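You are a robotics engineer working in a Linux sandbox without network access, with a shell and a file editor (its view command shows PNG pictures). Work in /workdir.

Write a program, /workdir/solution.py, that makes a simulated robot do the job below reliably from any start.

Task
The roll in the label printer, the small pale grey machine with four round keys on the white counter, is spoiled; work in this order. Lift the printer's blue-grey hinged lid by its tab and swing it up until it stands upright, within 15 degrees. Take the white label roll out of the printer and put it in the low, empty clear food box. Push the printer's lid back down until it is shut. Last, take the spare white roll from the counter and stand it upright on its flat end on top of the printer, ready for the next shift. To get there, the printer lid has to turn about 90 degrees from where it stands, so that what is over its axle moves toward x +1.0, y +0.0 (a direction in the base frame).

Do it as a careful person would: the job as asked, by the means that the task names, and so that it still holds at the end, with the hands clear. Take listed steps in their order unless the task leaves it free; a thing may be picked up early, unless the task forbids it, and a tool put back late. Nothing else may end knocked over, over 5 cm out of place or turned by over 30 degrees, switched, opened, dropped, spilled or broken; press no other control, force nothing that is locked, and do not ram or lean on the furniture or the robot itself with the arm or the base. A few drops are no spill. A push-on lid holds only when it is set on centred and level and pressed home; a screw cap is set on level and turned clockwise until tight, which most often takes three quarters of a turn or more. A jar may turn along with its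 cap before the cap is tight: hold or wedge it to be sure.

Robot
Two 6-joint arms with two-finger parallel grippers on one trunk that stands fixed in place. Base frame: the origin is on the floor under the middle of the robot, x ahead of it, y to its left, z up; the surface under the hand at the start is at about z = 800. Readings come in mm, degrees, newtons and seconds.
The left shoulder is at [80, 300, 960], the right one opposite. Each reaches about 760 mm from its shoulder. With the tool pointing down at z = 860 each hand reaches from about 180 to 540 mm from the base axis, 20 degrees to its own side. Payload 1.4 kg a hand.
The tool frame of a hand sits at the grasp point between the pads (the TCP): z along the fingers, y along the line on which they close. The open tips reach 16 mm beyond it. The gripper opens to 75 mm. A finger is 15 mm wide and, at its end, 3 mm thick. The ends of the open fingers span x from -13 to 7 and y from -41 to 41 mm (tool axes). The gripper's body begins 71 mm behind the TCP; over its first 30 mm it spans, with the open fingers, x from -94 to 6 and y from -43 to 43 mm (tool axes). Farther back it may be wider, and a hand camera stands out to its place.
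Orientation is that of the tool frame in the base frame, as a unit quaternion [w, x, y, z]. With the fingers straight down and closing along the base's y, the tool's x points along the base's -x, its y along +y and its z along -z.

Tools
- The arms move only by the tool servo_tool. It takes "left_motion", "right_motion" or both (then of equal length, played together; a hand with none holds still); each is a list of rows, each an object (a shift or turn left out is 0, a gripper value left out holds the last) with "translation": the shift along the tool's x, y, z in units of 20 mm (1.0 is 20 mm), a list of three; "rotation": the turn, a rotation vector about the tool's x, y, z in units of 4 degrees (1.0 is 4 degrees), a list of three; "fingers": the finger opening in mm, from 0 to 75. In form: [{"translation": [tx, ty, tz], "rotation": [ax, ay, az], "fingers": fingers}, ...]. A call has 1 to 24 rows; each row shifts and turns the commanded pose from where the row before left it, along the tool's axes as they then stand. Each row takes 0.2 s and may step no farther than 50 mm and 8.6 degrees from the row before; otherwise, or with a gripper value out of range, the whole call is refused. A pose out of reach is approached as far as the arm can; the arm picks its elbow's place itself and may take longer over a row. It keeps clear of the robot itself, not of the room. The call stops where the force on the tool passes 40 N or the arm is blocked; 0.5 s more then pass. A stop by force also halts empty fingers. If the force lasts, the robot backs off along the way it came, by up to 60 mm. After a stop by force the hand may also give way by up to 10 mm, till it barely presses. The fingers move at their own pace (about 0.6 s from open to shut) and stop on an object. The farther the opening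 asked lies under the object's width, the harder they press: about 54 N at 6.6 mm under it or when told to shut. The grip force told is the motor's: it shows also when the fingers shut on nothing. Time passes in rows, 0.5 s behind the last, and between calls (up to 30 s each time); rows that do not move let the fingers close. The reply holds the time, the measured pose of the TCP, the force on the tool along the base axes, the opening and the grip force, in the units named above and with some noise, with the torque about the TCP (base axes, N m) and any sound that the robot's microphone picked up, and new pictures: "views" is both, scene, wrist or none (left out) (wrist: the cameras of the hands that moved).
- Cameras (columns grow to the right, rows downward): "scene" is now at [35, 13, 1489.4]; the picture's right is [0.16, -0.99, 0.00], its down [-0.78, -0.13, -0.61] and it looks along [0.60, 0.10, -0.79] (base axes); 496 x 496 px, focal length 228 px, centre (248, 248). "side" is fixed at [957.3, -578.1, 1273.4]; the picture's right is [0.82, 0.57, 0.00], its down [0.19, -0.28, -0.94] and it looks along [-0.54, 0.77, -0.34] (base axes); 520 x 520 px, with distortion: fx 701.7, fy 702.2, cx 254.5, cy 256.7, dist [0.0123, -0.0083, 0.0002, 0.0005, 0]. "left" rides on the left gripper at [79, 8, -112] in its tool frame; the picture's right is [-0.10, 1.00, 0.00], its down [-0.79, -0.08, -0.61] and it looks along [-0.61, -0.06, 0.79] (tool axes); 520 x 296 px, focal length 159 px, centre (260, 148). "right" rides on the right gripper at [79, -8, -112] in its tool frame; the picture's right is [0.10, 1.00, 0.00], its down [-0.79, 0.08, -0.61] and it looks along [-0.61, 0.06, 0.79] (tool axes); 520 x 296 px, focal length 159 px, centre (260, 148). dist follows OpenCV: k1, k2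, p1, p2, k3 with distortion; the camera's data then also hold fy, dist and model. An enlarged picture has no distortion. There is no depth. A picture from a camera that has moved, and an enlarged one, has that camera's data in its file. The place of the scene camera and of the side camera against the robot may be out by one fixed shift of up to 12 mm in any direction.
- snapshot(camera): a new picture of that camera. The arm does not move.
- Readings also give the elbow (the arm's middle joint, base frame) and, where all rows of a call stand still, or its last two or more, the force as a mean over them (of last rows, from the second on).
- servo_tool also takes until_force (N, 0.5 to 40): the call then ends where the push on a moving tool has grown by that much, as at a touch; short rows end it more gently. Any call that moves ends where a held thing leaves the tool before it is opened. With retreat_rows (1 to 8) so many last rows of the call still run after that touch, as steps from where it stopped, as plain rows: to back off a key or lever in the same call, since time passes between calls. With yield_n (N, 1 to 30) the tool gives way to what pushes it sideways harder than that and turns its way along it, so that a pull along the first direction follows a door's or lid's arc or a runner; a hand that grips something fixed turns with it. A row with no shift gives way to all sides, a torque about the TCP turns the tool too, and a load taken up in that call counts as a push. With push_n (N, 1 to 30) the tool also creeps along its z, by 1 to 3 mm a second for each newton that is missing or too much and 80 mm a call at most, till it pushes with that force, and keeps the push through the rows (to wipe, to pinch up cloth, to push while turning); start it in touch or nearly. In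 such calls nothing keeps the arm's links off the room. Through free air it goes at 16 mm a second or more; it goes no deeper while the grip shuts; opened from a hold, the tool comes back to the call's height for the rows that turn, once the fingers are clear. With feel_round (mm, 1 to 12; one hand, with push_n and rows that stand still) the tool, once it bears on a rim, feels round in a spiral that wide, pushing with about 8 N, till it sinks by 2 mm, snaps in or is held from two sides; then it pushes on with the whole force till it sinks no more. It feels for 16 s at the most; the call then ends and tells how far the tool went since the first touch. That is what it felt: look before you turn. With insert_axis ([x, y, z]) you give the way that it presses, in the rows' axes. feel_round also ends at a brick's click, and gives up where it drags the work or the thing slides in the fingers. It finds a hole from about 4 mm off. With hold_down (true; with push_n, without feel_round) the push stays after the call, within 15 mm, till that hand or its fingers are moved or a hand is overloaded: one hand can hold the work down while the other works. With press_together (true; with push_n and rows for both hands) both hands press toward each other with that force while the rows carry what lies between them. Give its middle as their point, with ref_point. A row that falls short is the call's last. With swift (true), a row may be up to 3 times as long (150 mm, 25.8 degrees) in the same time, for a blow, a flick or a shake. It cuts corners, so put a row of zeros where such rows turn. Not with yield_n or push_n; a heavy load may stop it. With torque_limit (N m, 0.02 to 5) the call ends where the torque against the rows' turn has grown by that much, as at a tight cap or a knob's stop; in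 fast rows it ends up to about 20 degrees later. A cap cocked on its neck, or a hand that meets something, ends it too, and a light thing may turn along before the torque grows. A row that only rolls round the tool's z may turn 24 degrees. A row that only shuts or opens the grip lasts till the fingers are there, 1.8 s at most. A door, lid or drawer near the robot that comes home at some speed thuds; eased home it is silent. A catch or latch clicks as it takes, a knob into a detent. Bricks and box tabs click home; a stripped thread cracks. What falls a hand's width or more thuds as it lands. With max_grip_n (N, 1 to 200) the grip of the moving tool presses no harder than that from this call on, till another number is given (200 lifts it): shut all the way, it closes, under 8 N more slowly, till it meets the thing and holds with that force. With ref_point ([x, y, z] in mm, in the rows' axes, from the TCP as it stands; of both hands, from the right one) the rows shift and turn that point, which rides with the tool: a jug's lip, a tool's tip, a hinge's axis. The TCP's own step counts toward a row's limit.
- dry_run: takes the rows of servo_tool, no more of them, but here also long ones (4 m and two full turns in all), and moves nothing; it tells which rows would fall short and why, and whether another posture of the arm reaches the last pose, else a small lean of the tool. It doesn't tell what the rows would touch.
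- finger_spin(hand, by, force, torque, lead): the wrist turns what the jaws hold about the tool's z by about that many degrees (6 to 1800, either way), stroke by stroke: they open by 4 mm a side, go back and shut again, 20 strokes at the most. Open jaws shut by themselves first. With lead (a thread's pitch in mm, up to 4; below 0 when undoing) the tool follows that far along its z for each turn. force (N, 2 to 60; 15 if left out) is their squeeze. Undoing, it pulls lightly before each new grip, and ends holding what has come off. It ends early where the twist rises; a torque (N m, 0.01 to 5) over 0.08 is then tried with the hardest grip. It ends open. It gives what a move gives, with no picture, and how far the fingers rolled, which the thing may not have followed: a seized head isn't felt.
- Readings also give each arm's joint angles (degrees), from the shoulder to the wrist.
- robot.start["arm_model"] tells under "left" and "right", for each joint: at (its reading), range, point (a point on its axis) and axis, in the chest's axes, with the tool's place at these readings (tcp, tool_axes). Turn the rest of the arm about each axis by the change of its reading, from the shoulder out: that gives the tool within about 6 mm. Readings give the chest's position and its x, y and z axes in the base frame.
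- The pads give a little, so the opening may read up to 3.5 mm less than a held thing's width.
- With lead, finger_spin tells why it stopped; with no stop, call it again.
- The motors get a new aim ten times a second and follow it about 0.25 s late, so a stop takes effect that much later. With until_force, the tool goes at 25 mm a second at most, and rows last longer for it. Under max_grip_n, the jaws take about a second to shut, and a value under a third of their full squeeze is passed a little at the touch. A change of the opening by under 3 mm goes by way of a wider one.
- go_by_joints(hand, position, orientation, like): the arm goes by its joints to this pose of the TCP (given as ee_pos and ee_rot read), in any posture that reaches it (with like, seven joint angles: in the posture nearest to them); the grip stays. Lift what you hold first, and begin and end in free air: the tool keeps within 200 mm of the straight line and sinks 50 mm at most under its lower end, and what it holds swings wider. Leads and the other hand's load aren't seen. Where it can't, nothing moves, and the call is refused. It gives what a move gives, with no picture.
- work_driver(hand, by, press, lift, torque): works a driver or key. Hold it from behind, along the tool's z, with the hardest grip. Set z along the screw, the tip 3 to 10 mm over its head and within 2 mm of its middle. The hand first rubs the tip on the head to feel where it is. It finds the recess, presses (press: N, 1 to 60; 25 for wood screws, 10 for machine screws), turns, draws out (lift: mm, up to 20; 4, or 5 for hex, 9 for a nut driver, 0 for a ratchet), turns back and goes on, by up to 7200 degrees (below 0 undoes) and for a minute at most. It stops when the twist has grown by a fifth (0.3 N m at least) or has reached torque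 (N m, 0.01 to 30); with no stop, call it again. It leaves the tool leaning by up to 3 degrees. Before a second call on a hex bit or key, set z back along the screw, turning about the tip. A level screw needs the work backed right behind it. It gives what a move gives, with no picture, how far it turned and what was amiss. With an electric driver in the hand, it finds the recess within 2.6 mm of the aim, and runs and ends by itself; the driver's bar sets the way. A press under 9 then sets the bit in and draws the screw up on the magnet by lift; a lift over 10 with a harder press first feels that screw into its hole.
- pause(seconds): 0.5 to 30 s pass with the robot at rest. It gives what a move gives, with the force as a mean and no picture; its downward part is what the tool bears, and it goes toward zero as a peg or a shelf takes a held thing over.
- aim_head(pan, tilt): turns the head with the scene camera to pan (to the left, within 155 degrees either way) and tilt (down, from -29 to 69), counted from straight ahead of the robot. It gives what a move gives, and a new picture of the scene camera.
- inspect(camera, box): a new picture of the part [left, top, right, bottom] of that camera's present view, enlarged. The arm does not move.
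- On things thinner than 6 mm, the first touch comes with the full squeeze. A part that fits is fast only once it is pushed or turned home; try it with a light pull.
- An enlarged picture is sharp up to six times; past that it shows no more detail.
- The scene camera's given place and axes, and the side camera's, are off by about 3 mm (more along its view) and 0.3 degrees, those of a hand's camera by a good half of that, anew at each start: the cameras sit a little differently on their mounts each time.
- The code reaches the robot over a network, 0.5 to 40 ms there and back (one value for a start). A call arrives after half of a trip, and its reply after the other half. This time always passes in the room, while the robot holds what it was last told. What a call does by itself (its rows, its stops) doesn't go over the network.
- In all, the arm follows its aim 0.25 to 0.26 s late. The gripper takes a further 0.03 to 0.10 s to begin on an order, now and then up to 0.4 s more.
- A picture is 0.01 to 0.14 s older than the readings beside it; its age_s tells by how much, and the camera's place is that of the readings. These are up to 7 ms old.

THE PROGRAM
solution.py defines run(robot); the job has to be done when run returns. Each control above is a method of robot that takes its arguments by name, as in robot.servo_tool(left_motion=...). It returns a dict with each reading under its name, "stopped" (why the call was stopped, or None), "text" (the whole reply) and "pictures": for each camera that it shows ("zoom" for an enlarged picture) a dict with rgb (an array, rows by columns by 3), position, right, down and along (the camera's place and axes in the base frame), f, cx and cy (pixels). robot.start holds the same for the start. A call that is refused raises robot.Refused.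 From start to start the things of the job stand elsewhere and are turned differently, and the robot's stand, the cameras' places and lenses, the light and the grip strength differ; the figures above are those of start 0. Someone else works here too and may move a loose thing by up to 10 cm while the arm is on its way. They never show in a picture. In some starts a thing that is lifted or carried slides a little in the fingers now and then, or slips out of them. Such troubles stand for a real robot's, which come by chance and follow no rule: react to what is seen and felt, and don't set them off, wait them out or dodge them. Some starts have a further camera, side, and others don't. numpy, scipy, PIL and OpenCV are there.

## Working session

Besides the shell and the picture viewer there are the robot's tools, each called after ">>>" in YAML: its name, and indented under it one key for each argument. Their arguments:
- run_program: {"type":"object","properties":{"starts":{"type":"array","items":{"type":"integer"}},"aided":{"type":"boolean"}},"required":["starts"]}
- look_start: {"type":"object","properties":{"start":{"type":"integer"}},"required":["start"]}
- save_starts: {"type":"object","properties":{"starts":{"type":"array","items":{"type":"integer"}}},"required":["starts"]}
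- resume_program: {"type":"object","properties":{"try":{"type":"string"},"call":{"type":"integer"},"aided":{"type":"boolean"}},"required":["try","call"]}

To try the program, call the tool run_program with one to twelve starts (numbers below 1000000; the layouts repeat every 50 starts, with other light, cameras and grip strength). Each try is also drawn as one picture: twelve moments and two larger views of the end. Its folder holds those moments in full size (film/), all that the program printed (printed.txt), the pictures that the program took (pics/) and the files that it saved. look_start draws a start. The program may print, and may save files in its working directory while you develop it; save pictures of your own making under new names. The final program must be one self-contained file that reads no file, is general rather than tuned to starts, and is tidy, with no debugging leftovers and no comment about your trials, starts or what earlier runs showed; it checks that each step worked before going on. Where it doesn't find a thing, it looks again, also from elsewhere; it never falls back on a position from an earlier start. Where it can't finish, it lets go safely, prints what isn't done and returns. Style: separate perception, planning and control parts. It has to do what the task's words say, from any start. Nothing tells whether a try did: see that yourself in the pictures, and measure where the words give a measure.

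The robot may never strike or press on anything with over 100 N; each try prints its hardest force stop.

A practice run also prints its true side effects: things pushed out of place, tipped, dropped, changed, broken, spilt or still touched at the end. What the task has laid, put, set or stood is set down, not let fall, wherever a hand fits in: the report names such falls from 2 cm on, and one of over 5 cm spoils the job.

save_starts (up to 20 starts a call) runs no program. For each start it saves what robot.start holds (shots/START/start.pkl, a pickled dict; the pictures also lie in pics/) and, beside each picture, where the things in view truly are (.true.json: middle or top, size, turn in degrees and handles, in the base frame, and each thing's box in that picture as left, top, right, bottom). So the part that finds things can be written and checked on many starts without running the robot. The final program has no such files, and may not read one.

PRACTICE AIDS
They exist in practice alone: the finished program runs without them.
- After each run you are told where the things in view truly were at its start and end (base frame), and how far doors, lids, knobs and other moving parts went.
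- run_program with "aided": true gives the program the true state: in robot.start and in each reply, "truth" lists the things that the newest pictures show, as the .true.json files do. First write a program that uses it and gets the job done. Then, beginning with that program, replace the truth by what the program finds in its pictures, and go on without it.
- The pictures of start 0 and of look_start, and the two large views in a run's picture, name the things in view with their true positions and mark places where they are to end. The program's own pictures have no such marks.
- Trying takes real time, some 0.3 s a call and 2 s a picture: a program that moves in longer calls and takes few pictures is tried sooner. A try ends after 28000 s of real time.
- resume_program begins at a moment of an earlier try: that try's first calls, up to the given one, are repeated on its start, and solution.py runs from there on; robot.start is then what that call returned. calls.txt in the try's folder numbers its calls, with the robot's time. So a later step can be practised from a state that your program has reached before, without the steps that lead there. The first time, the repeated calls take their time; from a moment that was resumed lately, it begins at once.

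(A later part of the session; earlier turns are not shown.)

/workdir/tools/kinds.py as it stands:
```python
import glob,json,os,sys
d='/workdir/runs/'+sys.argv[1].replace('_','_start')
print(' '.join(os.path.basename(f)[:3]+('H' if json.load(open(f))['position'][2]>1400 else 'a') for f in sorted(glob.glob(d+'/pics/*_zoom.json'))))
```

>>> run_program:
  starts: [1131,1182,1183,1134,1135,1136,1137,1138,1139,1140,1142,1143]

```text
start 1131: the program ran to its end; ended at 378 s after 173 calls; force stops 0; side effects: none; picture: runs/039_start1131/film.png
truly, at the start (base frame, mm): printer lid middle [582.0, -37.0, 889.0], turned to -0.0 degrees (shut 0.0, open 105.0); sample box middle [630.0, 249.0, 830.0], turned 32.0 degrees; label roll middle [444.0, -309.0, 829.0], turned -105.0 degrees; label printer middle [530.0, 1.0, 842.0], turned -126.0 degrees; label printer cord middle [508.0, -157.0, 818.0]; label printer plug middle [567.0, -193.0, 821.0], turned -90.0 degrees; biscuit price key middle [515.0, 82.0, 887.0], slid to -0.0 (shut 0.0, open 2.0); rusk price key middle [493.0, 52.0, 887.0], slid to -0.0 (shut 0.0, open 2.0); sweets price key middle [471.0, 21.0, 887.0], slid to -0.0 (shut 0.0, open 2.0); print key middle [449.0, -9.0, 887.0], slid to -0.0 (shut 0.0, open 2.0); ink pad middle [700.0, -330.0, 808.0], turned -90.0 degrees; rubber stamp middle [700.0, -190.0, 839.0], turned -90.0 degrees; left counter drawer middle [620.0, 160.0, 645.0], slid to 0.0 (shut 0.0, open 380.0); right counter drawer middle [620.0, -520.0, 645.0], slid to 0.0 (shut 0.0, open 380.0); shop scale tare button middle [796.0, 260.0, 864.0], slid to -0.0 (shut 0.0, open 2.0); old price card middle [797.0, -340.0, 800.0], turned -90.0 degrees
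truly, at the end (base frame, mm): printer lid middle [582.0, -37.0, 889.0], turned to -0.0 degrees (shut 0.0, open 105.0); label roll middle [619.0, 240.0, 831.0], turned 127.0 degrees; sample box middle [629.0, 251.0, 830.0], turned 33.0 degrees; label roll middle [585.0, -31.0, 919.0], turned -86.0 degrees; label printer middle [530.0, 1.0, 842.0], turned -126.0 degrees; label printer cord middle [508.0, -157.0, 818.0]
truly, parts that move: printer lid turns from 0 (shut) to 105 (open) degrees: -0 at the start, -0 to 89.4 on the way, -0 at the end; biscuit price key slides from 0 (shut) to 2 (open) mm: -0 at the start, -0 to -0 on the way, -0 at the end; rusk price key slides from 0 (shut) to 2 (open) mm: -0 at the start, -0 to -0 on the way, -0 at the end; sweets price key slides from 0 (shut) to 2 (open) mm: -0 at the start, -0 to -0 on the way, -0 at the end; print key slides from 0 (shut) to 2 (open) mm: -0 at the start, -0 to -0 on the way, -0 at the end; left counter drawer slides from 0 (shut) to 380 (open) mm: 0 at the start, 0 to 0 on the way, 0 at the end; right counter drawer slides from 0 (shut) to 380 (open) mm: 0 at the start, 0 to 0 on the way, 0 at the end; shop scale tare button slides from 0 (shut) to 2 (open) mm: -0 at the start, -0 to -0 on the way, -0 at the end
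Done.

start 1182: the program ran to its end; ended at 641 s after 284 calls; force stops 0; side effects: none; picture: runs/039_start1182/film.png
truly, at the start (base frame, mm): printer lid middle [574.0, 122.0, 889.0], turned to -0.0 degrees (shut 0.0, open 105.0); sample box middle [484.0, 358.0, 830.0], turned 154.0 degrees; label roll middle [570.0, -158.0, 829.0], turned 175.0 degrees; label printer middle [555.0, 60.0, 842.0], turned -17.0 degrees; ink pad middle [650.0, -280.0, 808.0], turned -90.0 degrees; biscuit price key middle [484.0, 19.0, 887.0], slid to -0.0 (shut 0.0, open 2.0); rubber stamp middle [650.0, -140.0, 839.0], turned -90.0 degrees; left counter drawer middle [570.0, 210.0, 645.0], slid to 0.0 (shut 0.0, open 380.0); rusk price key middle [520.0, 9.0, 887.0], slid to -0.0 (shut 0.0, open 2.0); sweets price key middle [556.0, -2.0, 887.0], slid to -0.0 (shut 0.0, open 2.0); right counter drawer middle [570.0, -470.0, 645.0], slid to 0.0 (shut 0.0, open 380.0); print key middle [592.0, -13.0, 887.0], slid to -0.0 (shut 0.0, open 2.0); shop scale tare button middle [746.0, 310.0, 864.0], slid to -0.0 (shut 0.0, open 2.0); old price card middle [747.0, -290.0, 800.0], turned -90.0 degrees; microfibre cloth middle [571.0, -631.0, 803.0], its own corners [[405.0, -461.0, 803.0], [403.0, -785.0, 804.0], [726.0, -793.0, 803.0], [728.0, -470.0, 805.0]], 100% lying open; empty roll core middle [725.0, -95.0, 808.0], turned -150.0 degrees
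truly, at the end (base frame, mm): printer lid middle [563.0, 104.0, 889.0], turned to -0.0 degrees (shut 0.0, open 105.0); label roll middle [483.0, 357.0, 831.0], turned -113.0 degrees; sample box middle [484.0, 358.0, 830.0], turned 154.0 degrees; label roll middle [563.0, 105.0, 919.0], turned -123.0 degrees; label printer middle [540.0, 44.0, 842.0], turned -21.0 degrees; microfibre cloth middle [571.0, -631.0, 803.0], its own corners [[405.0, -461.0, 803.0], [403.0, -785.0, 804.0], [726.0, -793.0, 803.0], [728.0, -470.0, 805.0]], 100% lying open; scan key middle [565.0, 710.0, 829.0], slid to -0.0 (shut 0.0, open 2.0)
truly, parts that move: printer lid turns from 0 (shut) to 105 (open) degrees: -0 at the start, -0 to 91.5 on the way, -0 at the end; biscuit price key slides from 0 (shut) to 2 (open) mm: -0 at the start, -0 to -0 on the way, -0 at the end; left counter drawer slides from 0 (shut) to 380 (open) mm: 0 at the start, 0 to 0 on the way, 0 at the end; rusk price key slides from 0 (shut) to 2 (open) mm: -0 at the start, -0 to -0 on the way, -0 at the end; sweets price key slides from 0 (shut) to 2 (open) mm: -0 at the start, -0 to -0 on the way, -0 at the end; right counter drawer slides from 0 (shut) to 380 (open) mm: 0 at the start, 0 to 0 on the way, 0 at the end; print key slides from 0 (shut) to 2 (open) mm: -0 at the start, -0 to -0 on the way, -0 at the end; shop scale tare button slides from 0 (shut) to 2 (open) mm: -0 at the start, -0 to -0 on the way, -0 at the end
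Done.

start 1183: the program ran to its end; ended at 498 s after 233 calls; force stops 0; side effects: none; picture: runs/039_start1183/film.png
truly, at the start (base frame, mm): printer lid middle [648.0, -64.0, 889.0], turned to -0.0 degrees (shut 0.0, open 105.0); sample box middle [586.0, 228.0, 830.0], turned -75.0 degrees; label roll middle [504.0, -234.0, 829.0], turned -106.0 degrees; label printer middle [586.0, -45.0, 842.0], turned -107.0 degrees; print key middle [513.0, -82.0, 887.0], slid to -0.0 (shut 0.0, open 2.0); sweets price key middle [524.0, -46.0, 887.0], slid to -0.0 (shut 0.0, open 2.0); biscuit price key middle [545.0, 26.0, 887.0], slid to -0.0 (shut 0.0, open 2.0); rusk price key middle [535.0, -10.0, 887.0], slid to -0.0 (shut 0.0, open 2.0); ink pad middle [750.0, -380.0, 808.0], turned -90.0 degrees; rubber stamp middle [750.0, -240.0, 839.0], turned -90.0 degrees; scan key middle [665.0, 610.0, 829.0], slid to -0.0 (shut 0.0, open 2.0); left counter drawer middle [670.0, 110.0, 645.0], slid to 0.0 (shut 0.0, open 380.0); price checker middle [680.0, 610.0, 814.0], turned -90.0 degrees; label printer cord middle [794.0, -146.0, 814.0]; empty roll core middle [825.0, -195.0, 808.0], turned -150.0 degrees
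truly, at the end (base frame, mm): printer lid middle [614.0, -55.0, 889.0], turned to -0.0 degrees (shut 0.0, open 105.0); label roll middle [592.0, 230.0, 831.0], turned 15.0 degrees; sample box middle [586.0, 228.0, 830.0], turned -75.0 degrees; label roll middle [613.0, -55.0, 919.0], turned -83.0 degrees; label printer middle [550.0, -43.0, 842.0], turned -101.0 degrees; print key middle [481.0, -86.0, 887.0], slid to -0.0 (shut 0.0, open 2.0)
truly, parts that move: printer lid turns from 0 (shut) to 105 (open) degrees: -0 at the start, -0 to 90.4 on the way, -0 at the end; print key slides from 0 (shut) to 2 (open) mm: -0 at the start, -0 to -0 on the way, -0 at the end; sweets price key slides from 0 (shut) to 2 (open) mm: -0 at the start, -0 to -0 on the way, -0 at the end; biscuit price key slides from 0 (shut) to 2 (open) mm: -0 at the start, -0 to -0 on the way, -0 at the end; rusk price key slides from 0 (shut) to 2 (open) mm: -0 at the start, -0 to -0 on the way, -0 at the end; scan key slides from 0 (shut) to 2 (open) mm: -0 at the start, -0 to -0 on the way, -0 at the end; left counter drawer slides from 0 (shut) to 380 (open) mm: 0 at the start, 0 to 0 on the way, 0 at the end; shop scale tare button slides from 0 (shut) to 2 (open) mm: -0 at the start, -0 to -0 on the way, -0 at the end
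Looking again: the spare roll is not where it was.
Done.

start 1134: the program ran to its end; ended at 540 s after 257 calls; force stops 0; side effects: none; picture: runs/039_start1134/film.png
truly, at the start (base frame, mm): printer lid middle [485.0, 13.0, 889.0], turned to -0.0 degrees (shut 0.0, open 105.0); sample box middle [455.0, 242.0, 830.0], turned 117.0 degrees; label roll middle [478.0, -339.0, 829.0], turned -174.0 degrees; label printer middle [434.0, -27.0, 842.0], turned -52.0 degrees; print key middle [421.0, -108.0, 887.0], slid to -0.0 (shut 0.0, open 2.0); ink pad middle [600.0, -380.0, 808.0], turned -90.0 degrees; rubber stamp middle [600.0, -240.0, 839.0], turned -90.0 degrees; sweets price key middle [398.0, -78.0, 887.0], slid to -0.0 (shut 0.0, open 2.0); rusk price key middle [376.0, -48.0, 887.0], slid to -0.0 (shut 0.0, open 2.0); biscuit price key middle [353.0, -18.0, 887.0], slid to -0.0 (shut 0.0, open 2.0); empty roll core middle [675.0, -195.0, 808.0], turned -150.0 degrees; shop scale tare button middle [696.0, 210.0, 864.0], slid to -0.0 (shut 0.0, open 2.0); old price card middle [697.0, -390.0, 800.0], turned -90.0 degrees; left counter drawer middle [520.0, 110.0, 645.0], slid to 0.0 (shut 0.0, open 380.0); scan key middle [515.0, 610.0, 829.0], slid to -0.0 (shut 0.0, open 2.0); label printer cord middle [672.0, -102.0, 813.0]
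truly, at the end (base frame, mm): printer lid middle [485.0, 13.0, 889.0], turned to -0.0 degrees (shut 0.0, open 105.0); label roll middle [453.0, 241.0, 831.0], turned 33.0 degrees; sample box middle [455.0, 242.0, 830.0], turned 117.0 degrees; label roll middle [488.0, 13.0, 919.0], turned -127.0 degrees; label printer middle [434.0, -27.0, 842.0], turned -52.0 degrees; scan key middle [515.0, 610.0, 829.0], slid to -0.0 (shut 0.0, open 2.0); price checker middle [530.0, 610.0, 814.0], turned -90.0 degrees; ink pad middle [600.0, -380.0, 808.0], turned -90.0 degrees; print key middle [421.0, -108.0, 887.0], slid to -0.0 (shut 0.0, open 2.0); sweets price key middle [398.0, -78.0, 887.0], slid to -0.0 (shut 0.0, open 2.0); rusk price key middle [376.0, -48.0, 887.0], slid to -0.0 (shut 0.0, open 2.0); microfibre cloth middle [521.0, -731.0, 803.0], its own corners [[355.0, -561.0, 803.0], [353.0, -885.0, 804.0], [676.0, -893.0, 803.0], [678.0, -570.0, 805.0]], 100% lying open
truly, parts that move: printer lid turns from 0 (shut) to 105 (open) degrees: -0 at the start, -0 to 92.2 on the way, -0 at the end; print key slides from 0 (shut) to 2 (open) mm: -0 at the start, -0 to -0 on the way, -0 at the end; sweets price key slides from 0 (shut) to 2 (open) mm: -0 at the start, -0 to -0 on the way, -0 at the end; rusk price key slides from 0 (shut) to 2 (open) mm: -0 at the start, -0 to -0 on the way, -0 at the end; biscuit price key slides from 0 (shut) to 2 (open) mm: -0 at the start, -0 to -0 on the way, -0 at the end; shop scale tare button slides from 0 (shut) to 2 (open) mm: -0 at the start, -0 to -0 on the way, -0 at the end; left counter drawer slides from 0 (shut) to 380 (open) mm: 0 at the start, 0 to 0 on the way, 0 at the end; scan key slides from 0 (shut) to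 2 (open) mm: -0 at the start, -0 to -0 on the way, -0 at the end
Looking again: the right arm was stopped: stopped in row 13 (right hand): the held thing left the tool; the commanded pose is now the measured one.
Looking again: the right arm was stopped: stopped in row 18 (right hand): the held thing left the tool; the commanded pose is now the measured one.
Looking again: the right arm was stopped: stopped in row 14 (right hand): the held thing left the tool; the commanded pose is now the measured one.
Done.

start 1135: the program ran to its end; ended at 330 s after 145 calls; force stops 0; side effects: none; picture: runs/039_start1135/film.png
truly, at the start (base frame, mm): printer lid middle [488.0, -29.0, 889.0], turned to -0.0 degrees (shut 0.0, open 105.0); sample box middle [518.0, 270.0, 830.0], turned 108.0 degrees; label roll middle [357.0, -204.0, 829.0], turned -130.0 degrees; label printer middle [425.0, -15.0, 842.0], turned -103.0 degrees; ink pad middle [550.0, -330.0, 808.0], turned -90.0 degrees; rubber stamp middle [550.0, -190.0, 839.0], turned -90.0 degrees; biscuit price key middle [379.0, 53.0, 887.0], slid to -0.0 (shut 0.0, open 2.0); print key middle [354.0, -57.0, 887.0], slid to -0.0 (shut 0.0, open 2.0); shop scale tare button middle [646.0, 260.0, 864.0], slid to -0.0 (shut 0.0, open 2.0); old price card middle [647.0, -340.0, 800.0], turned -90.0 degrees; sweets price key middle [363.0, -21.0, 887.0], slid to -0.0 (shut 0.0, open 2.0); rusk price key middle [371.0, 16.0, 887.0], slid to -0.0 (shut 0.0, open 2.0); left counter drawer middle [470.0, 160.0, 645.0], slid to 0.0 (shut 0.0, open 380.0); empty roll core middle [625.0, -145.0, 808.0], turned 109.0 degrees; label printer cord middle [629.0, -120.0, 818.0]; right counter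 drawer middle [470.0, -520.0, 645.0], slid to 0.0 (shut 0.0, open 380.0)
truly, at the end (base frame, mm): printer lid middle [488.0, -29.0, 889.0], turned to -0.0 degrees (shut 0.0, open 105.0); label roll middle [527.0, 263.0, 831.0], turned 21.0 degrees; sample box middle [519.0, 270.0, 830.0], turned 109.0 degrees; label roll middle [487.0, -28.0, 919.0], turned -116.0 degrees; label printer middle [425.0, -15.0, 842.0], turned -103.0 degrees; scan key middle [465.0, 660.0, 829.0], slid to -0.0 (shut 0.0, open 2.0); price checker middle [480.0, 660.0, 814.0], turned -90.0 degrees; ink pad middle [550.0, -330.0, 808.0], turned -90.0 degrees; microfibre cloth middle [471.0, -681.0, 803.0], its own corners [[305.0, -511.0, 803.0], [303.0, -835.0, 804.0], [626.0, -843.0, 803.0], [628.0, -520.0, 805.0]], 100% lying open; print key middle [354.0, -57.0, 887.0], slid to -0.0 (shut 0.0, open 2.0); right counter drawer middle [470.0, -520.0, 645.0], slid to 0.0 (shut 0.0, open 380.0); biscuit price key middle [379.0, 53.0, 887.0], slid to -0.0 (shut 0.0, open 2.0); rubber stamp middle [550.0, -190.0, 839.0], turned -90.0 degrees
truly, parts that move: printer lid turns from 0 (shut) to 105 (open) degrees: -0 at the start, -0 to 89.1 on the way, -0 at the end; biscuit price key slides from 0 (shut) to 2 (open) mm: -0 at the start, -0 to -0 on the way, -0 at the end; print key slides from 0 (shut) to 2 (open) mm: -0 at the start, -0 to -0 on the way, -0 at the end; shop scale tare button slides from 0 (shut) to 2 (open) mm: -0 at the start, -0 to -0 on the way, -0 at the end; sweets price key slides from 0 (shut) to 2 (open) mm: -0 at the start, -0 to -0 on the way, -0 at the end; rusk price key slides from 0 (shut) to 2 (open) mm: -0 at the start, -0 to -0 on the way, -0 at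 the end; left counter drawer slides from 0 (shut) to 380 (open) mm: 0 at the start, 0 to 0 on the way, 0 at the end; right counter drawer slides from 0 (shut) to 380 (open) mm: 0 at the start, 0 to 0 on the way, 0 at the end
Done.

start 1136: the program ran to its end; ended at 451 s after 204 calls; force stops 0; side effects: none; picture: runs/039_start1136/film.png
truly, at the start (base frame, mm): printer lid middle [487.0, -98.0, 889.0], turned to -0.0 degrees (shut 0.0, open 105.0); sample box middle [577.0, 326.0, 830.0], turned -114.0 degrees; label roll middle [503.0, -351.0, 829.0], turned 177.0 degrees; label printer middle [467.0, -160.0, 842.0], turned -17.0 degrees; rusk price key middle [432.0, -211.0, 887.0], slid to -0.0 (shut 0.0, open 2.0); biscuit price key middle [396.0, -200.0, 887.0], slid to -0.0 (shut 0.0, open 2.0); sweets price key middle [467.0, -222.0, 887.0], slid to -0.0 (shut 0.0, open 2.0); print key middle [503.0, -234.0, 887.0], slid to -0.0 (shut 0.0, open 2.0); ink pad middle [650.0, -380.0, 808.0], turned -90.0 degrees; rubber stamp middle [650.0, -240.0, 839.0], turned -90.0 degrees; empty roll core middle [725.0, -195.0, 808.0], turned -150.0 degrees; scan key middle [565.0, 610.0, 829.0], slid to -0.0 (shut 0.0, open 2.0); left counter drawer middle [570.0, 110.0, 645.0], slid to 0.0 (shut 0.0, open 380.0); shop scale tare button middle [746.0, 210.0, 864.0], slid to -0.0 (shut 0.0, open 2.0); price checker middle [580.0, 610.0, 814.0], turned -90.0 degrees; old price card middle [747.0, -390.0, 800.0], turned -90.0 degrees
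truly, at the end (base frame, mm): printer lid middle [487.0, -98.0, 889.0], turned to -0.0 degrees (shut 0.0, open 105.0); label roll middle [576.0, 328.0, 831.0], turned -25.0 degrees; sample box middle [577.0, 326.0, 830.0], turned -114.0 degrees; label roll middle [484.0, -100.0, 919.0], turned -142.0 degrees; label printer middle [467.0, -160.0, 842.0], turned -17.0 degrees; biscuit price key middle [396.0, -200.0, 887.0], slid to -0.0 (shut 0.0, open 2.0); rusk price key middle [432.0, -211.0, 887.0], slid to -0.0 (shut 0.0, open 2.0); sweets price key middle [467.0, -222.0, 887.0], slid to -0.0 (shut 0.0, open 2.0); print key middle [503.0, -234.0, 887.0], slid to -0.0 (shut 0.0, open 2.0); scan key middle [565.0, 610.0, 829.0], slid to -0.0 (shut 0.0, open 2.0); price checker middle [580.0, 610.0, 814.0], turned -90.0 degrees; ink pad middle [650.0, -380.0, 808.0], turned -90.0 degrees
truly, parts that move: printer lid turns from 0 (shut) to 105 (open) degrees: -0 at the start, -0 to 90.1 on the way, -0 at the end; rusk price key slides from 0 (shut) to 2 (open) mm: -0 at the start, -0 to -0 on the way, -0 at the end; biscuit price key slides from 0 (shut) to 2 (open) mm: -0 at the start, -0 to -0 on the way, -0 at the end; sweets price key slides from 0 (shut) to 2 (open) mm: -0 at the start, -0 to -0 on the way, -0 at the end; print key slides from 0 (shut) to 2 (open) mm: -0 at the start, -0 to -0 on the way, -0 at the end; scan key slides from 0 (shut) to 2 (open) mm: -0 at the start, -0 to -0 on the way, -0 at the end; left counter drawer slides from 0 (shut) to 380 (open) mm: 0 at the start, 0 to 0 on the way, 0 at the end; shop scale tare button slides from 0 (shut) to 2 (open) mm: -0 at the start, -0 to -0 on the way, -0 at the end
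Done.

start 1137: the program ran to its end; ended at 350 s after 163 calls; force stops 0; side effects: none; picture: runs/039_start1137/film.png
truly, at the start (base frame, mm): printer lid middle [559.0, 55.0, 889.0], turned to -0.0 degrees (shut 0.0, open 105.0); sample box middle [486.0, 342.0, 830.0], turned 171.0 degrees; label roll middle [375.0, -87.0, 829.0], turned -89.0 degrees; label printer middle [495.0, 52.0, 842.0], turned -87.0 degrees; biscuit price key middle [433.0, 106.0, 887.0], slid to -0.0 (shut 0.0, open 2.0); ink pad middle [600.0, -280.0, 808.0], turned -90.0 degrees; rusk price key middle [434.0, 68.0, 887.0], slid to -0.0 (shut 0.0, open 2.0); rubber stamp middle [600.0, -140.0, 839.0], turned -90.0 degrees; sweets price key middle [436.0, 31.0, 887.0], slid to -0.0 (shut 0.0, open 2.0); left counter drawer middle [520.0, 210.0, 645.0], slid to 0.0 (shut 0.0, open 380.0); print key middle [438.0, -6.0, 887.0], slid to -0.0 (shut 0.0, open 2.0); shop scale tare button middle [696.0, 310.0, 864.0], slid to -0.0 (shut 0.0, open 2.0); old price card middle [697.0, -290.0, 800.0], turned -90.0 degrees; right counter drawer middle [520.0, -470.0, 645.0], slid to 0.0 (shut 0.0, open 380.0); empty roll core middle [675.0, -95.0, 808.0], turned -150.0 degrees; microfibre cloth middle [521.0, -631.0, 803.0], its own corners [[355.0, -461.0, 803.0], [353.0, -785.0, 804.0], [676.0, -793.0, 803.0], [678.0, -470.0, 805.0]], 100% lying open
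truly, at the end (base frame, mm): printer lid middle [559.0, 55.0, 889.0], turned to -0.0 degrees (shut 0.0, open 105.0); label roll middle [488.0, 347.0, 831.0], turned -103.0 degrees; sample box middle [486.0, 342.0, 830.0], turned 171.0 degrees; label roll middle [562.0, 52.0, 919.0], turned -69.0 degrees; label printer middle [495.0, 52.0, 842.0], turned -87.0 degrees; microfibre cloth middle [521.0, -631.0, 803.0], its own corners [[355.0, -461.0, 803.0], [353.0, -785.0, 804.0], [676.0, -793.0, 803.0], [678.0, -470.0, 805.0]], 100% lying open; biscuit price key middle [433.0, 106.0, 887.0], slid to -0.0 (shut 0.0, open 2.0); ink pad middle [600.0, -280.0, 808.0], turned -90.0 degrees; price checker middle [530.0, 710.0, 814.0], turned -90.0 degrees; rusk price key middle [434.0, 68.0, 887.0], slid to -0.0 (shut 0.0, open 2.0)
truly, parts that move: printer lid turns from 0 (shut) to 105 (open) degrees: -0 at the start, -0 to 88.2 on the way, -0 at the end; biscuit price key slides from 0 (shut) to 2 (open) mm: -0 at the start, -0 to -0 on the way, -0 at the end; rusk price key slides from 0 (shut) to 2 (open) mm: -0 at the start, -0 to -0 on the way, -0 at the end; sweets price key slides from 0 (shut) to 2 (open) mm: -0 at the start, -0 to -0 on the way, -0 at the end; left counter drawer slides from 0 (shut) to 380 (open) mm: 0 at the start, 0 to 0 on the way, 0 at the end; print key slides from 0 (shut) to 2 (open) mm: -0 at the start, -0 to -0 on the way, -0 at the end; shop scale tare button slides from 0 (shut) to 2 (open) mm: -0 at the start, -0 to -0 on the way, -0 at the end; right counter drawer slides from 0 (shut) to 380 (open) mm: 0 at the start, 0 to 0 on the way, 0 at the end
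Done.

start 1138: the program ran to its end; ended at 399 s after 174 calls; force stops 0; side effects: none; picture: runs/039_start1138/film.png
truly, at the start (base frame, mm): printer lid middle [535.0, 12.0, 889.0], turned to -0.0 degrees (shut 0.0, open 105.0); sample box middle [483.0, 263.0, 830.0], turned 49.0 degrees; label roll middle [412.0, -341.0, 829.0], turned 108.0 degrees; label printer middle [473.0, 32.0, 842.0], turned -107.0 degrees; biscuit price key middle [433.0, 103.0, 887.0], slid to -0.0 (shut 0.0, open 2.0); ink pad middle [600.0, -330.0, 808.0], turned -90.0 degrees; rusk price key middle [422.0, 68.0, 887.0], slid to -0.0 (shut 0.0, open 2.0); rubber stamp middle [600.0, -190.0, 839.0], turned -90.0 degrees; sweets price key middle [411.0, 32.0, 887.0], slid to -0.0 (shut 0.0, open 2.0); print key middle [399.0, -4.0, 887.0], slid to -0.0 (shut 0.0, open 2.0); shop scale tare button middle [696.0, 260.0, 864.0], slid to -0.0 (shut 0.0, open 2.0); left counter drawer middle [520.0, 160.0, 645.0], slid to 0.0 (shut 0.0, open 380.0); old price card middle [697.0, -340.0, 800.0], turned -90.0 degrees; empty roll core middle [674.0, -145.0, 808.0], turned 26.0 degrees; right counter drawer middle [520.0, -520.0, 645.0], slid to 0.0 (shut 0.0, open 380.0); label printer cord middle [670.0, -95.0, 812.0]
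truly, at the end (base frame, mm): printer lid middle [535.0, 12.0, 889.0], turned to -0.0 degrees (shut 0.0, open 105.0); label roll middle [485.0, 264.0, 831.0], turned -40.0 degrees; sample box middle [483.0, 263.0, 830.0], turned 49.0 degrees; label roll middle [534.0, 16.0, 919.0], turned 145.0 degrees; label printer middle [473.0, 32.0, 842.0], turned -107.0 degrees; scan key middle [515.0, 660.0, 829.0], slid to -0.0 (shut 0.0, open 2.0); microfibre cloth middle [521.0, -681.0, 803.0], its own corners [[355.0, -511.0, 803.0], [353.0, -835.0, 804.0], [676.0, -843.0, 803.0], [678.0, -520.0, 805.0]], 100% lying open; biscuit price key middle [433.0, 103.0, 887.0], slid to -0.0 (shut 0.0, open 2.0); price checker middle [530.0, 660.0, 814.0], turned -90.0 degrees; ink pad middle [600.0, -330.0, 808.0], turned -90.0 degrees; rusk price key middle [422.0, 68.0, 887.0], slid to -0.0 (shut 0.0, open 2.0)
truly, parts that move: printer lid turns from 0 (shut) to 105 (open) degrees: -0 at the start, -0 to 92.3 on the way, -0 at the end; biscuit price key slides from 0 (shut) to 2 (open) mm: -0 at the start, -0 to -0 on the way, -0 at the end; rusk price key slides from 0 (shut) to 2 (open) mm: -0 at the start, -0 to -0 on the way, -0 at the end; sweets price key slides from 0 (shut) to 2 (open) mm: -0 at the start, -0 to -0 on the way, -0 at the end; print key slides from 0 (shut) to 2 (open) mm: -0 at the start, -0 to -0 on the way, -0 at the end; shop scale tare button slides from 0 (shut) to 2 (open) mm: -0 at the start, -0 to -0 on the way, -0 at the end; left counter drawer slides from 0 (shut) to 380 (open) mm: 0 at the start, 0 to 0 on the way, 0 at the end; right counter drawer slides from 0 (shut) to 380 (open) mm: 0 at the start, 0 to 0 on the way, 0 at the end
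Done.

start 1139: the program ran to its end; ended at 455 s after 204 calls; force stops 0; side effects: none; picture: runs/039_start1139/film.png
truly, at the start (base frame, mm): printer lid middle [550.0, 51.0, 889.0], turned to -0.0 degrees (shut 0.0, open 105.0); sample box middle [504.0, 360.0, 830.0], turned -15.0 degrees; label roll middle [469.0, -242.0, 829.0], turned -74.0 degrees; label printer middle [488.0, 35.0, 842.0], turned -76.0 degrees; ink pad middle [600.0, -330.0, 808.0], turned -90.0 degrees; biscuit price key middle [416.0, 75.0, 887.0], slid to -0.0 (shut 0.0, open 2.0); rubber stamp middle [600.0, -190.0, 839.0], turned -90.0 degrees; rusk price key middle [426.0, 38.0, 887.0], slid to -0.0 (shut 0.0, open 2.0); print key middle [444.0, -34.0, 887.0], slid to -0.0 (shut 0.0, open 2.0); sweets price key middle [435.0, 2.0, 887.0], slid to -0.0 (shut 0.0, open 2.0); shop scale tare button middle [696.0, 260.0, 864.0], slid to -0.0 (shut 0.0, open 2.0); left counter drawer middle [520.0, 160.0, 645.0], slid to 0.0 (shut 0.0, open 380.0); old price card middle [697.0, -340.0, 800.0], turned -90.0 degrees; empty roll core middle [675.0, -145.0, 808.0], turned -150.0 degrees; right counter drawer middle [520.0, -520.0, 645.0], slid to 0.0 (shut 0.0, open 380.0); scan key middle [515.0, 660.0, 829.0], slid to -0.0 (shut 0.0, open 2.0)
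truly, at the end (base frame, mm): printer lid middle [550.0, 51.0, 889.0], turned to -0.0 degrees (shut 0.0, open 105.0); label roll middle [502.0, 357.0, 831.0], turned 63.0 degrees; sample box middle [504.0, 360.0, 830.0], turned -15.0 degrees; label roll middle [549.0, 53.0, 919.0], turned 14.0 degrees; label printer middle [488.0, 35.0, 842.0], turned -76.0 degrees; scan key middle [515.0, 660.0, 829.0], slid to -0.0 (shut 0.0, open 2.0); price checker middle [530.0, 660.0, 814.0], turned -90.0 degrees; microfibre cloth middle [521.0, -681.0, 803.0], its own corners [[355.0, -511.0, 803.0], [353.0, -835.0, 804.0], [676.0, -843.0, 803.0], [678.0, -520.0, 805.0]], 100% lying open; ink pad middle [600.0, -330.0, 808.0], turned -90.0 degrees; biscuit price key middle [416.0, 75.0, 887.0], slid to -0.0 (shut 0.0, open 2.0)
truly, parts that move: printer lid turns from 0 (shut) to 105 (open) degrees: -0 at the start, -0 to 93.8 on the way, -0 at the end; biscuit price key slides from 0 (shut) to 2 (open) mm: -0 at the start, -0 to -0 on the way, -0 at the end; rusk price key slides from 0 (shut) to 2 (open) mm: -0 at the start, -0 to -0 on the way, -0 at the end; print key slides from 0 (shut) to 2 (open) mm: -0 at the start, -0 to -0 on the way, -0 at the end; sweets price key slides from 0 (shut) to 2 (open) mm: -0 at the start, -0 to -0 on the way, -0 at the end; shop scale tare button slides from 0 (shut) to 2 (open) mm: -0 at the start, -0 to -0 on the way, -0 at the end; left counter drawer slides from 0 (shut) to 380 (open) mm: 0 at the start, 0 to 0 on the way, 0 at the end; right counter drawer slides from 0 (shut) to 380 (open) mm: 0 at the start, 0 to 0 on the way, 0 at the end
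Looking again: the spare roll is not where it was.
Done.

start 1140: the program ran to its end; ended at 345 s after 161 calls; force stops 0; side effects: none; picture: runs/039_start1140/film.png
truly, at the start (base frame, mm): printer lid middle [542.0, -30.0, 889.0], turned to -0.0 degrees (shut 0.0, open 105.0); sample box middle [405.0, 177.0, 830.0], turned -122.0 degrees; label roll middle [519.0, -178.0, 829.0], turned 122.0 degrees; label printer middle [477.0, -30.0, 842.0], turned -90.0 degrees; print key middle [418.0, -86.0, 887.0], slid to -0.0 (shut 0.0, open 2.0); ink pad middle [600.0, -380.0, 808.0], turned -90.0 degrees; rubber stamp middle [600.0, -240.0, 839.0], turned -90.0 degrees; sweets price key middle [418.0, -49.0, 887.0], slid to -0.0 (shut 0.0, open 2.0); biscuit price key middle [418.0, 26.0, 887.0], slid to -0.0 (shut 0.0, open 2.0); rusk price key middle [418.0, -11.0, 887.0], slid to -0.0 (shut 0.0, open 2.0); empty roll core middle [675.0, -195.0, 808.0], turned -150.0 degrees; shop scale tare button middle [696.0, 210.0, 864.0], slid to -0.0 (shut 0.0, open 2.0); old price card middle [697.0, -390.0, 800.0], turned -90.0 degrees; left counter drawer middle [520.0, 110.0, 645.0], slid to 0.0 (shut 0.0, open 380.0); scan key middle [515.0, 610.0, 829.0], slid to -0.0 (shut 0.0, open 2.0); label printer cord middle [694.0, -149.0, 812.0]
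truly, at the end (base frame, mm): printer lid middle [542.0, -30.0, 889.0], turned to -0.0 degrees (shut 0.0, open 105.0); label roll middle [414.0, 177.0, 831.0], turned 150.0 degrees; sample box middle [405.0, 177.0, 830.0], turned -122.0 degrees; label roll middle [544.0, -28.0, 919.0], turned 127.0 degrees; label printer middle [478.0, -30.0, 842.0], turned -90.0 degrees; scan key middle [515.0, 610.0, 829.0], slid to -0.0 (shut 0.0, open 2.0); price checker middle [530.0, 610.0, 814.0], turned -90.0 degrees; ink pad middle [600.0, -380.0, 808.0], turned -90.0 degrees; print key middle [418.0, -86.0, 887.0], slid to -0.0 (shut 0.0, open 2.0)
truly, parts that move: printer lid turns from 0 (shut) to 105 (open) degrees: -0 at the start, -0 to 87.5 on the way, -0 at the end; print key slides from 0 (shut) to 2 (open) mm: -0 at the start, -0 to -0 on the way, -0 at the end; sweets price key slides from 0 (shut) to 2 (open) mm: -0 at the start, -0 to -0 on the way, -0 at the end; biscuit price key slides from 0 (shut) to 2 (open) mm: -0 at the start, -0 to -0 on the way, -0 at the end; rusk price key slides from 0 (shut) to 2 (open) mm: -0 at the start, -0 to -0 on the way, -0 at the end; shop scale tare button slides from 0 (shut) to 2 (open) mm: -0 at the start, -0 to -0 on the way, -0 at the end; left counter drawer slides from 0 (shut) to 380 (open) mm: 0 at the start, 0 to 0 on the way, 0 at the end; scan key slides from 0 (shut) to 2 (open) mm: -0 at the start, -0 to -0 on the way, -0 at the end
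Done.

start 1142: the program ran to its end; ended at 364 s after 165 calls; force stops 0; side effects: none; picture: runs/039_start1142/film.png
truly, at the start (base frame, mm): printer lid middle [543.0, -30.0, 889.0], turned to -0.0 degrees (shut 0.0, open 105.0); sample box middle [506.0, 322.0, 830.0], turned 127.0 degrees; label roll middle [422.0, -305.0, 829.0], turned -177.0 degrees; label printer middle [486.0, 0.0, 842.0], turned -118.0 degrees; label printer plug middle [537.0, -189.0, 820.0], turned -91.0 degrees; label printer cord middle [507.0, -145.0, 815.0]; biscuit price key middle [460.0, 77.0, 887.0], slid to -0.0 (shut 0.0, open 2.0); ink pad middle [650.0, -330.0, 808.0], turned -90.0 degrees; rusk price key middle [442.0, 44.0, 887.0], slid to -0.0 (shut 0.0, open 2.0); print key middle [407.0, -22.0, 887.0], slid to -0.0 (shut 0.0, open 2.0); rubber stamp middle [650.0, -190.0, 839.0], turned -90.0 degrees; sweets price key middle [425.0, 11.0, 887.0], slid to -0.0 (shut 0.0, open 2.0); left counter drawer middle [570.0, 160.0, 645.0], slid to 0.0 (shut 0.0, open 380.0); shop scale tare button middle [746.0, 260.0, 864.0], slid to -0.0 (shut 0.0, open 2.0); old price card middle [747.0, -340.0, 800.0], turned -90.0 degrees; right counter drawer middle [570.0, -520.0, 645.0], slid to 0.0 (shut 0.0, open 380.0)
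truly, at the end (base frame, mm): printer lid middle [543.0, -30.0, 889.0], turned to -0.0 degrees (shut 0.0, open 105.0); label roll middle [508.0, 327.0, 831.0], turned -136.0 degrees; sample box middle [506.0, 322.0, 830.0], turned 127.0 degrees; label roll middle [545.0, -25.0, 919.0], turned -143.0 degrees; label printer middle [486.0, 0.0, 842.0], turned -118.0 degrees; scan key middle [565.0, 660.0, 829.0], slid to -0.0 (shut 0.0, open 2.0); label printer plug middle [537.0, -189.0, 820.0], turned -91.0 degrees; price checker middle [580.0, 660.0, 814.0], turned -90.0 degrees; label printer cord middle [507.0, -145.0, 815.0]; microfibre cloth middle [571.0, -681.0, 803.0], its own corners [[405.0, -511.0, 803.0], [403.0, -835.0, 804.0], [726.0, -843.0, 803.0], [728.0, -520.0, 805.0]], 100% lying open; ink pad middle [650.0, -330.0, 808.0], turned -90.0 degrees; biscuit price key middle [460.0, 77.0, 887.0], slid to -0.0 (shut 0.0, open 2.0)
truly, parts that move: printer lid turns from 0 (shut) to 105 (open) degrees: -0 at the start, -0 to 89.5 on the way, -0 at the end; biscuit price key slides from 0 (shut) to 2 (open) mm: -0 at the start, -0 to -0 on the way, -0 at the end; rusk price key slides from 0 (shut) to 2 (open) mm: -0 at the start, -0 to -0 on the way, -0 at the end; print key slides from 0 (shut) to 2 (open) mm: -0 at the start, -0 to -0 on the way, -0 at the end; sweets price key slides from 0 (shut) to 2 (open) mm: -0 at the start, -0 to -0 on the way, -0 at the end; left counter drawer slides from 0 (shut) to 380 (open) mm: 0 at the start, 0 to 0 on the way, 0 at the end; shop scale tare button slides from 0 (shut) to 2 (open) mm: -0 at the start, -0 to -0 on the way, -0 at the end; right counter drawer slides from 0 (shut) to 380 (open) mm: 0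 at the start, 0 to 0 on the way, 0 at the end
Done.

start 1143: the program ran to its end; ended at 379 s after 180 calls; force stops 0; side effects: none; picture: runs/039_start1143/film.png
truly, at the start (base frame, mm): printer lid middle [578.0, -6.0, 889.0], turned to -0.0 degrees (shut 0.0, open 105.0); sample box middle [529.0, 313.0, 830.0], turned 44.0 degrees; label roll middle [466.0, -289.0, 829.0], turned 149.0 degrees; label printer middle [516.0, -22.0, 842.0], turned -75.0 degrees; print key middle [473.0, -92.0, 887.0], slid to -0.0 (shut 0.0, open 2.0); sweets price key middle [463.0, -56.0, 887.0], slid to -0.0 (shut 0.0, open 2.0); ink pad middle [650.0, -380.0, 808.0], turned -90.0 degrees; rubber stamp middle [650.0, -240.0, 839.0], turned -90.0 degrees; rusk price key middle [454.0, -20.0, 887.0], slid to -0.0 (shut 0.0, open 2.0); biscuit price key middle [444.0, 17.0, 887.0], slid to -0.0 (shut 0.0, open 2.0); empty roll core middle [725.0, -195.0, 808.0], turned -150.0 degrees; left counter drawer middle [570.0, 110.0, 645.0], slid to 0.0 (shut 0.0, open 380.0); scan key middle [565.0, 610.0, 829.0], slid to -0.0 (shut 0.0, open 2.0); shop scale tare button middle [746.0, 210.0, 864.0], slid to -0.0 (shut 0.0, open 2.0); price checker middle [580.0, 610.0, 814.0], turned -90.0 degrees; old price card middle [747.0, -390.0, 800.0], turned -90.0 degrees
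truly, at the end (base frame, mm): printer lid middle [578.0, -6.0, 889.0], turned to -0.0 degrees (shut 0.0, open 105.0); label roll middle [531.0, 318.0, 831.0], turned -91.0 degrees; sample box middle [529.0, 313.0, 830.0], turned 44.0 degrees; label roll middle [578.0, -3.0, 919.0], turned 178.0 degrees; label printer middle [516.0, -22.0, 842.0], turned -75.0 degrees; scan key middle [565.0, 610.0, 829.0], slid to -0.0 (shut 0.0, open 2.0); price checker middle [580.0, 610.0, 814.0], turned -90.0 degrees; print key middle [473.0, -92.0, 887.0], slid to -0.0 (shut 0.0, open 2.0); ink pad middle [650.0, -380.0, 808.0], turned -90.0 degrees
truly, parts that move: printer lid turns from 0 (shut) to 105 (open) degrees: -0 at the start, -0 to 90.8 on the way, -0 at the end; print key slides from 0 (shut) to 2 (open) mm: -0 at the start, -0 to -0 on the way, -0 at the end; sweets price key slides from 0 (shut) to 2 (open) mm: -0 at the start, -0 to -0 on the way, -0 at the end; rusk price key slides from 0 (shut) to 2 (open) mm: -0 at the start, -0 to -0 on the way, -0 at the end; biscuit price key slides from 0 (shut) to 2 (open) mm: -0 at the start, -0 to -0 on the way, -0 at the end; left counter drawer slides from 0 (shut) to 380 (open) mm: 0 at the start, 0 to 0 on the way, 0 at the end; scan key slides from 0 (shut) to 2 (open) mm: -0 at the start, -0 to -0 on the way, -0 at the end; shop scale tare button slides from 0 (shut) to 2 (open) mm: -0 at the start, -0 to -0 on the way, -0 at the end
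Done.
```

```bash
cd /workdir && python3 tools/kinds.py 039_1134; ls runs/039_start1134; sed -n 120,260p runs/039_start1134/calls.txt | awk '{printf "%s:%s:%s  ", $1,$2,substr($4,1,3)}'; echo; grep -n "def " src/*.py | grep -i -E "spare|grip|carry|lift|slip|way_out"
```

```text
007H 008H 009H 010H 012H 017a 021a 025a 030a 034a 038a 041H 045a 048H 065H 066H 071a 074H 087a 100H 101H 102H 106a 110H 124H 136H 137H 138H 139H 140H 143a 147a 150a 155a 171H 172H 173H 174H 177a 181a 184a 189a 206H 207H 208H 209H 210H 211H 212H 217a 220a 223a 228a 244H 245H 246H 247H 251a 254a 257a 262a 279a 280H 293H 294H 295H
calls.txt
film
film.png
pics
printed.txt
solution.py
120:264.3:ins  121:268.2:ser  122:269.1:ser  123:269.2:ins  124:272.8:ser  125:298.5:ser  126:299.4:ser  127:299.4:ins  128:300.5:ser  129:301.6:ser  130:302.4:ser  131:303.5:ser  132:304.4:ser  133:305.4:ser  134:306.3:ser  135:307.2:ser  136:310.2:ser  137:314.1:ser  138:314.8:ser  139:316.6:ser  140:317.3:ser  141:321.0:ser  142:321.1:ins  143:321.9:ins  144:323.6:ins  145:324.5:ins  146:328.9:ser  147:329.9:ser  148:329.9:ins  149:333.9:ser  150:334.8:ser  151:334.9:ins  152:338.9:ser  153:339.8:ser  154:339.8:ins  155:343.6:ser  156:362.2:ser  157:363.1:ser  158:363.1:ins  159:364.2:ser  160:365.2:ser  161:365.9:ser  162:367.0:ser  163:367.9:ser  164:368.9:ser  165:369.8:ser  166:370.8:ser  167:371.7:ser  168:374.4:ser  169:377.6:ser  170:383.6:ser  171:384.3:ser  172:386.0:ser  173:390.0:ser  174:390.0:ins  175:391.1:ins  176:392.7:ins  177:393.5:ins  178:394.8:ins  179:396.7:ins  180:398.4:ins  181:404.7:ser  182:406.4:ser  183:407.3:ser  184:407.4:ins  185:411.1:ser  186:412.1:ser  187:412.1:ins  188:415.9:ser  189:416.8:ser  190:416.8:ins  191:421.0:ser  192:430.3:ser  193:431.2:ser  194:431.2:ins  195:432.1:ser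  196:433.2:ser  197:434.0:ser  198:435.1:ser  199:436.0:ser  200:437.0:ser  201:437.9:ser  202:438.8:ser  203:441.6:ser  204:445.7:ser  205:446.4:ser  206:448.3:ser  207:449.1:ser  208:453.0:ser  209:453.1:ins  210:453.9:ins  211:455.3:ins  212:456.0:ins  213:462.1:ser  214:463.9:ser  215:464.8:ser  216:464.8:ins  217:468.7:ser  218:469.6:ser  219:469.6:ins  220:473.4:ser  221:474.3:ser  222:474.3:ins  223:478.5:ser  224:487.4:ser  225:488.4:ser  226:488.4:ins  227:489.5:ser  228:490.6:ser  229:491.4:ser  230:492.3:ser  231:493.4:ser  232:494.4:ser  233:495.3:ser  234:496.2:ser  235:497.1:ser  236:498.1:ser  237:500.8:ser  238:504.1:ser  239:514.0:ser  240:514.9:ser  241:515.8:ser  242:515.9:ins  243:516.0:ins  244:519.4:ser  245:520.8:ser  246:521.9:ser  247:523.0:ser  248:523.9:ser  249:525.0:ser  250:526.9:ser  251:529.6:ser  252:535.0:ser  253:536.5:ser  254:538.3:ser  255:538.3:ins  256:539.1:ins  257:540.4:ins  
src/00_head.py:90:    def carry(self, points):
src/30_plan.py:238:def plan_lift(model, printer, around, urge=1.0):
src/31_rolls.py:12:def end_grip(depth, forward, skew, twist):
src/31_rolls.py:20:def side_grip(lean, along, ahead=0.0):
src/31_rolls.py:80:def plan_pick(grip, model, roll, around, spot=None, guess=None):
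src/31_rolls.py:164:def plan_slide(model, printer, lift, neighbours, cord, near_cord):
src/40_ctl.py:142:    def grip(self, force, width):
src/50_job.py:332:    def draw_printer(self, lift):
src/50_job.py:395:        def lift():
src/50_job.py:409:    def lift_lid(self):
src/50_job.py:439:    def plan_relay(self, helper, printer, lift):
src/50_job.py:513:    def carry_roll(self, name, spot, put):
src/50_job.py:612:        def carry():
src/50_job.py:625:    def stand_spare_roll(self):
src/50_job.py:626:        def carry():
```

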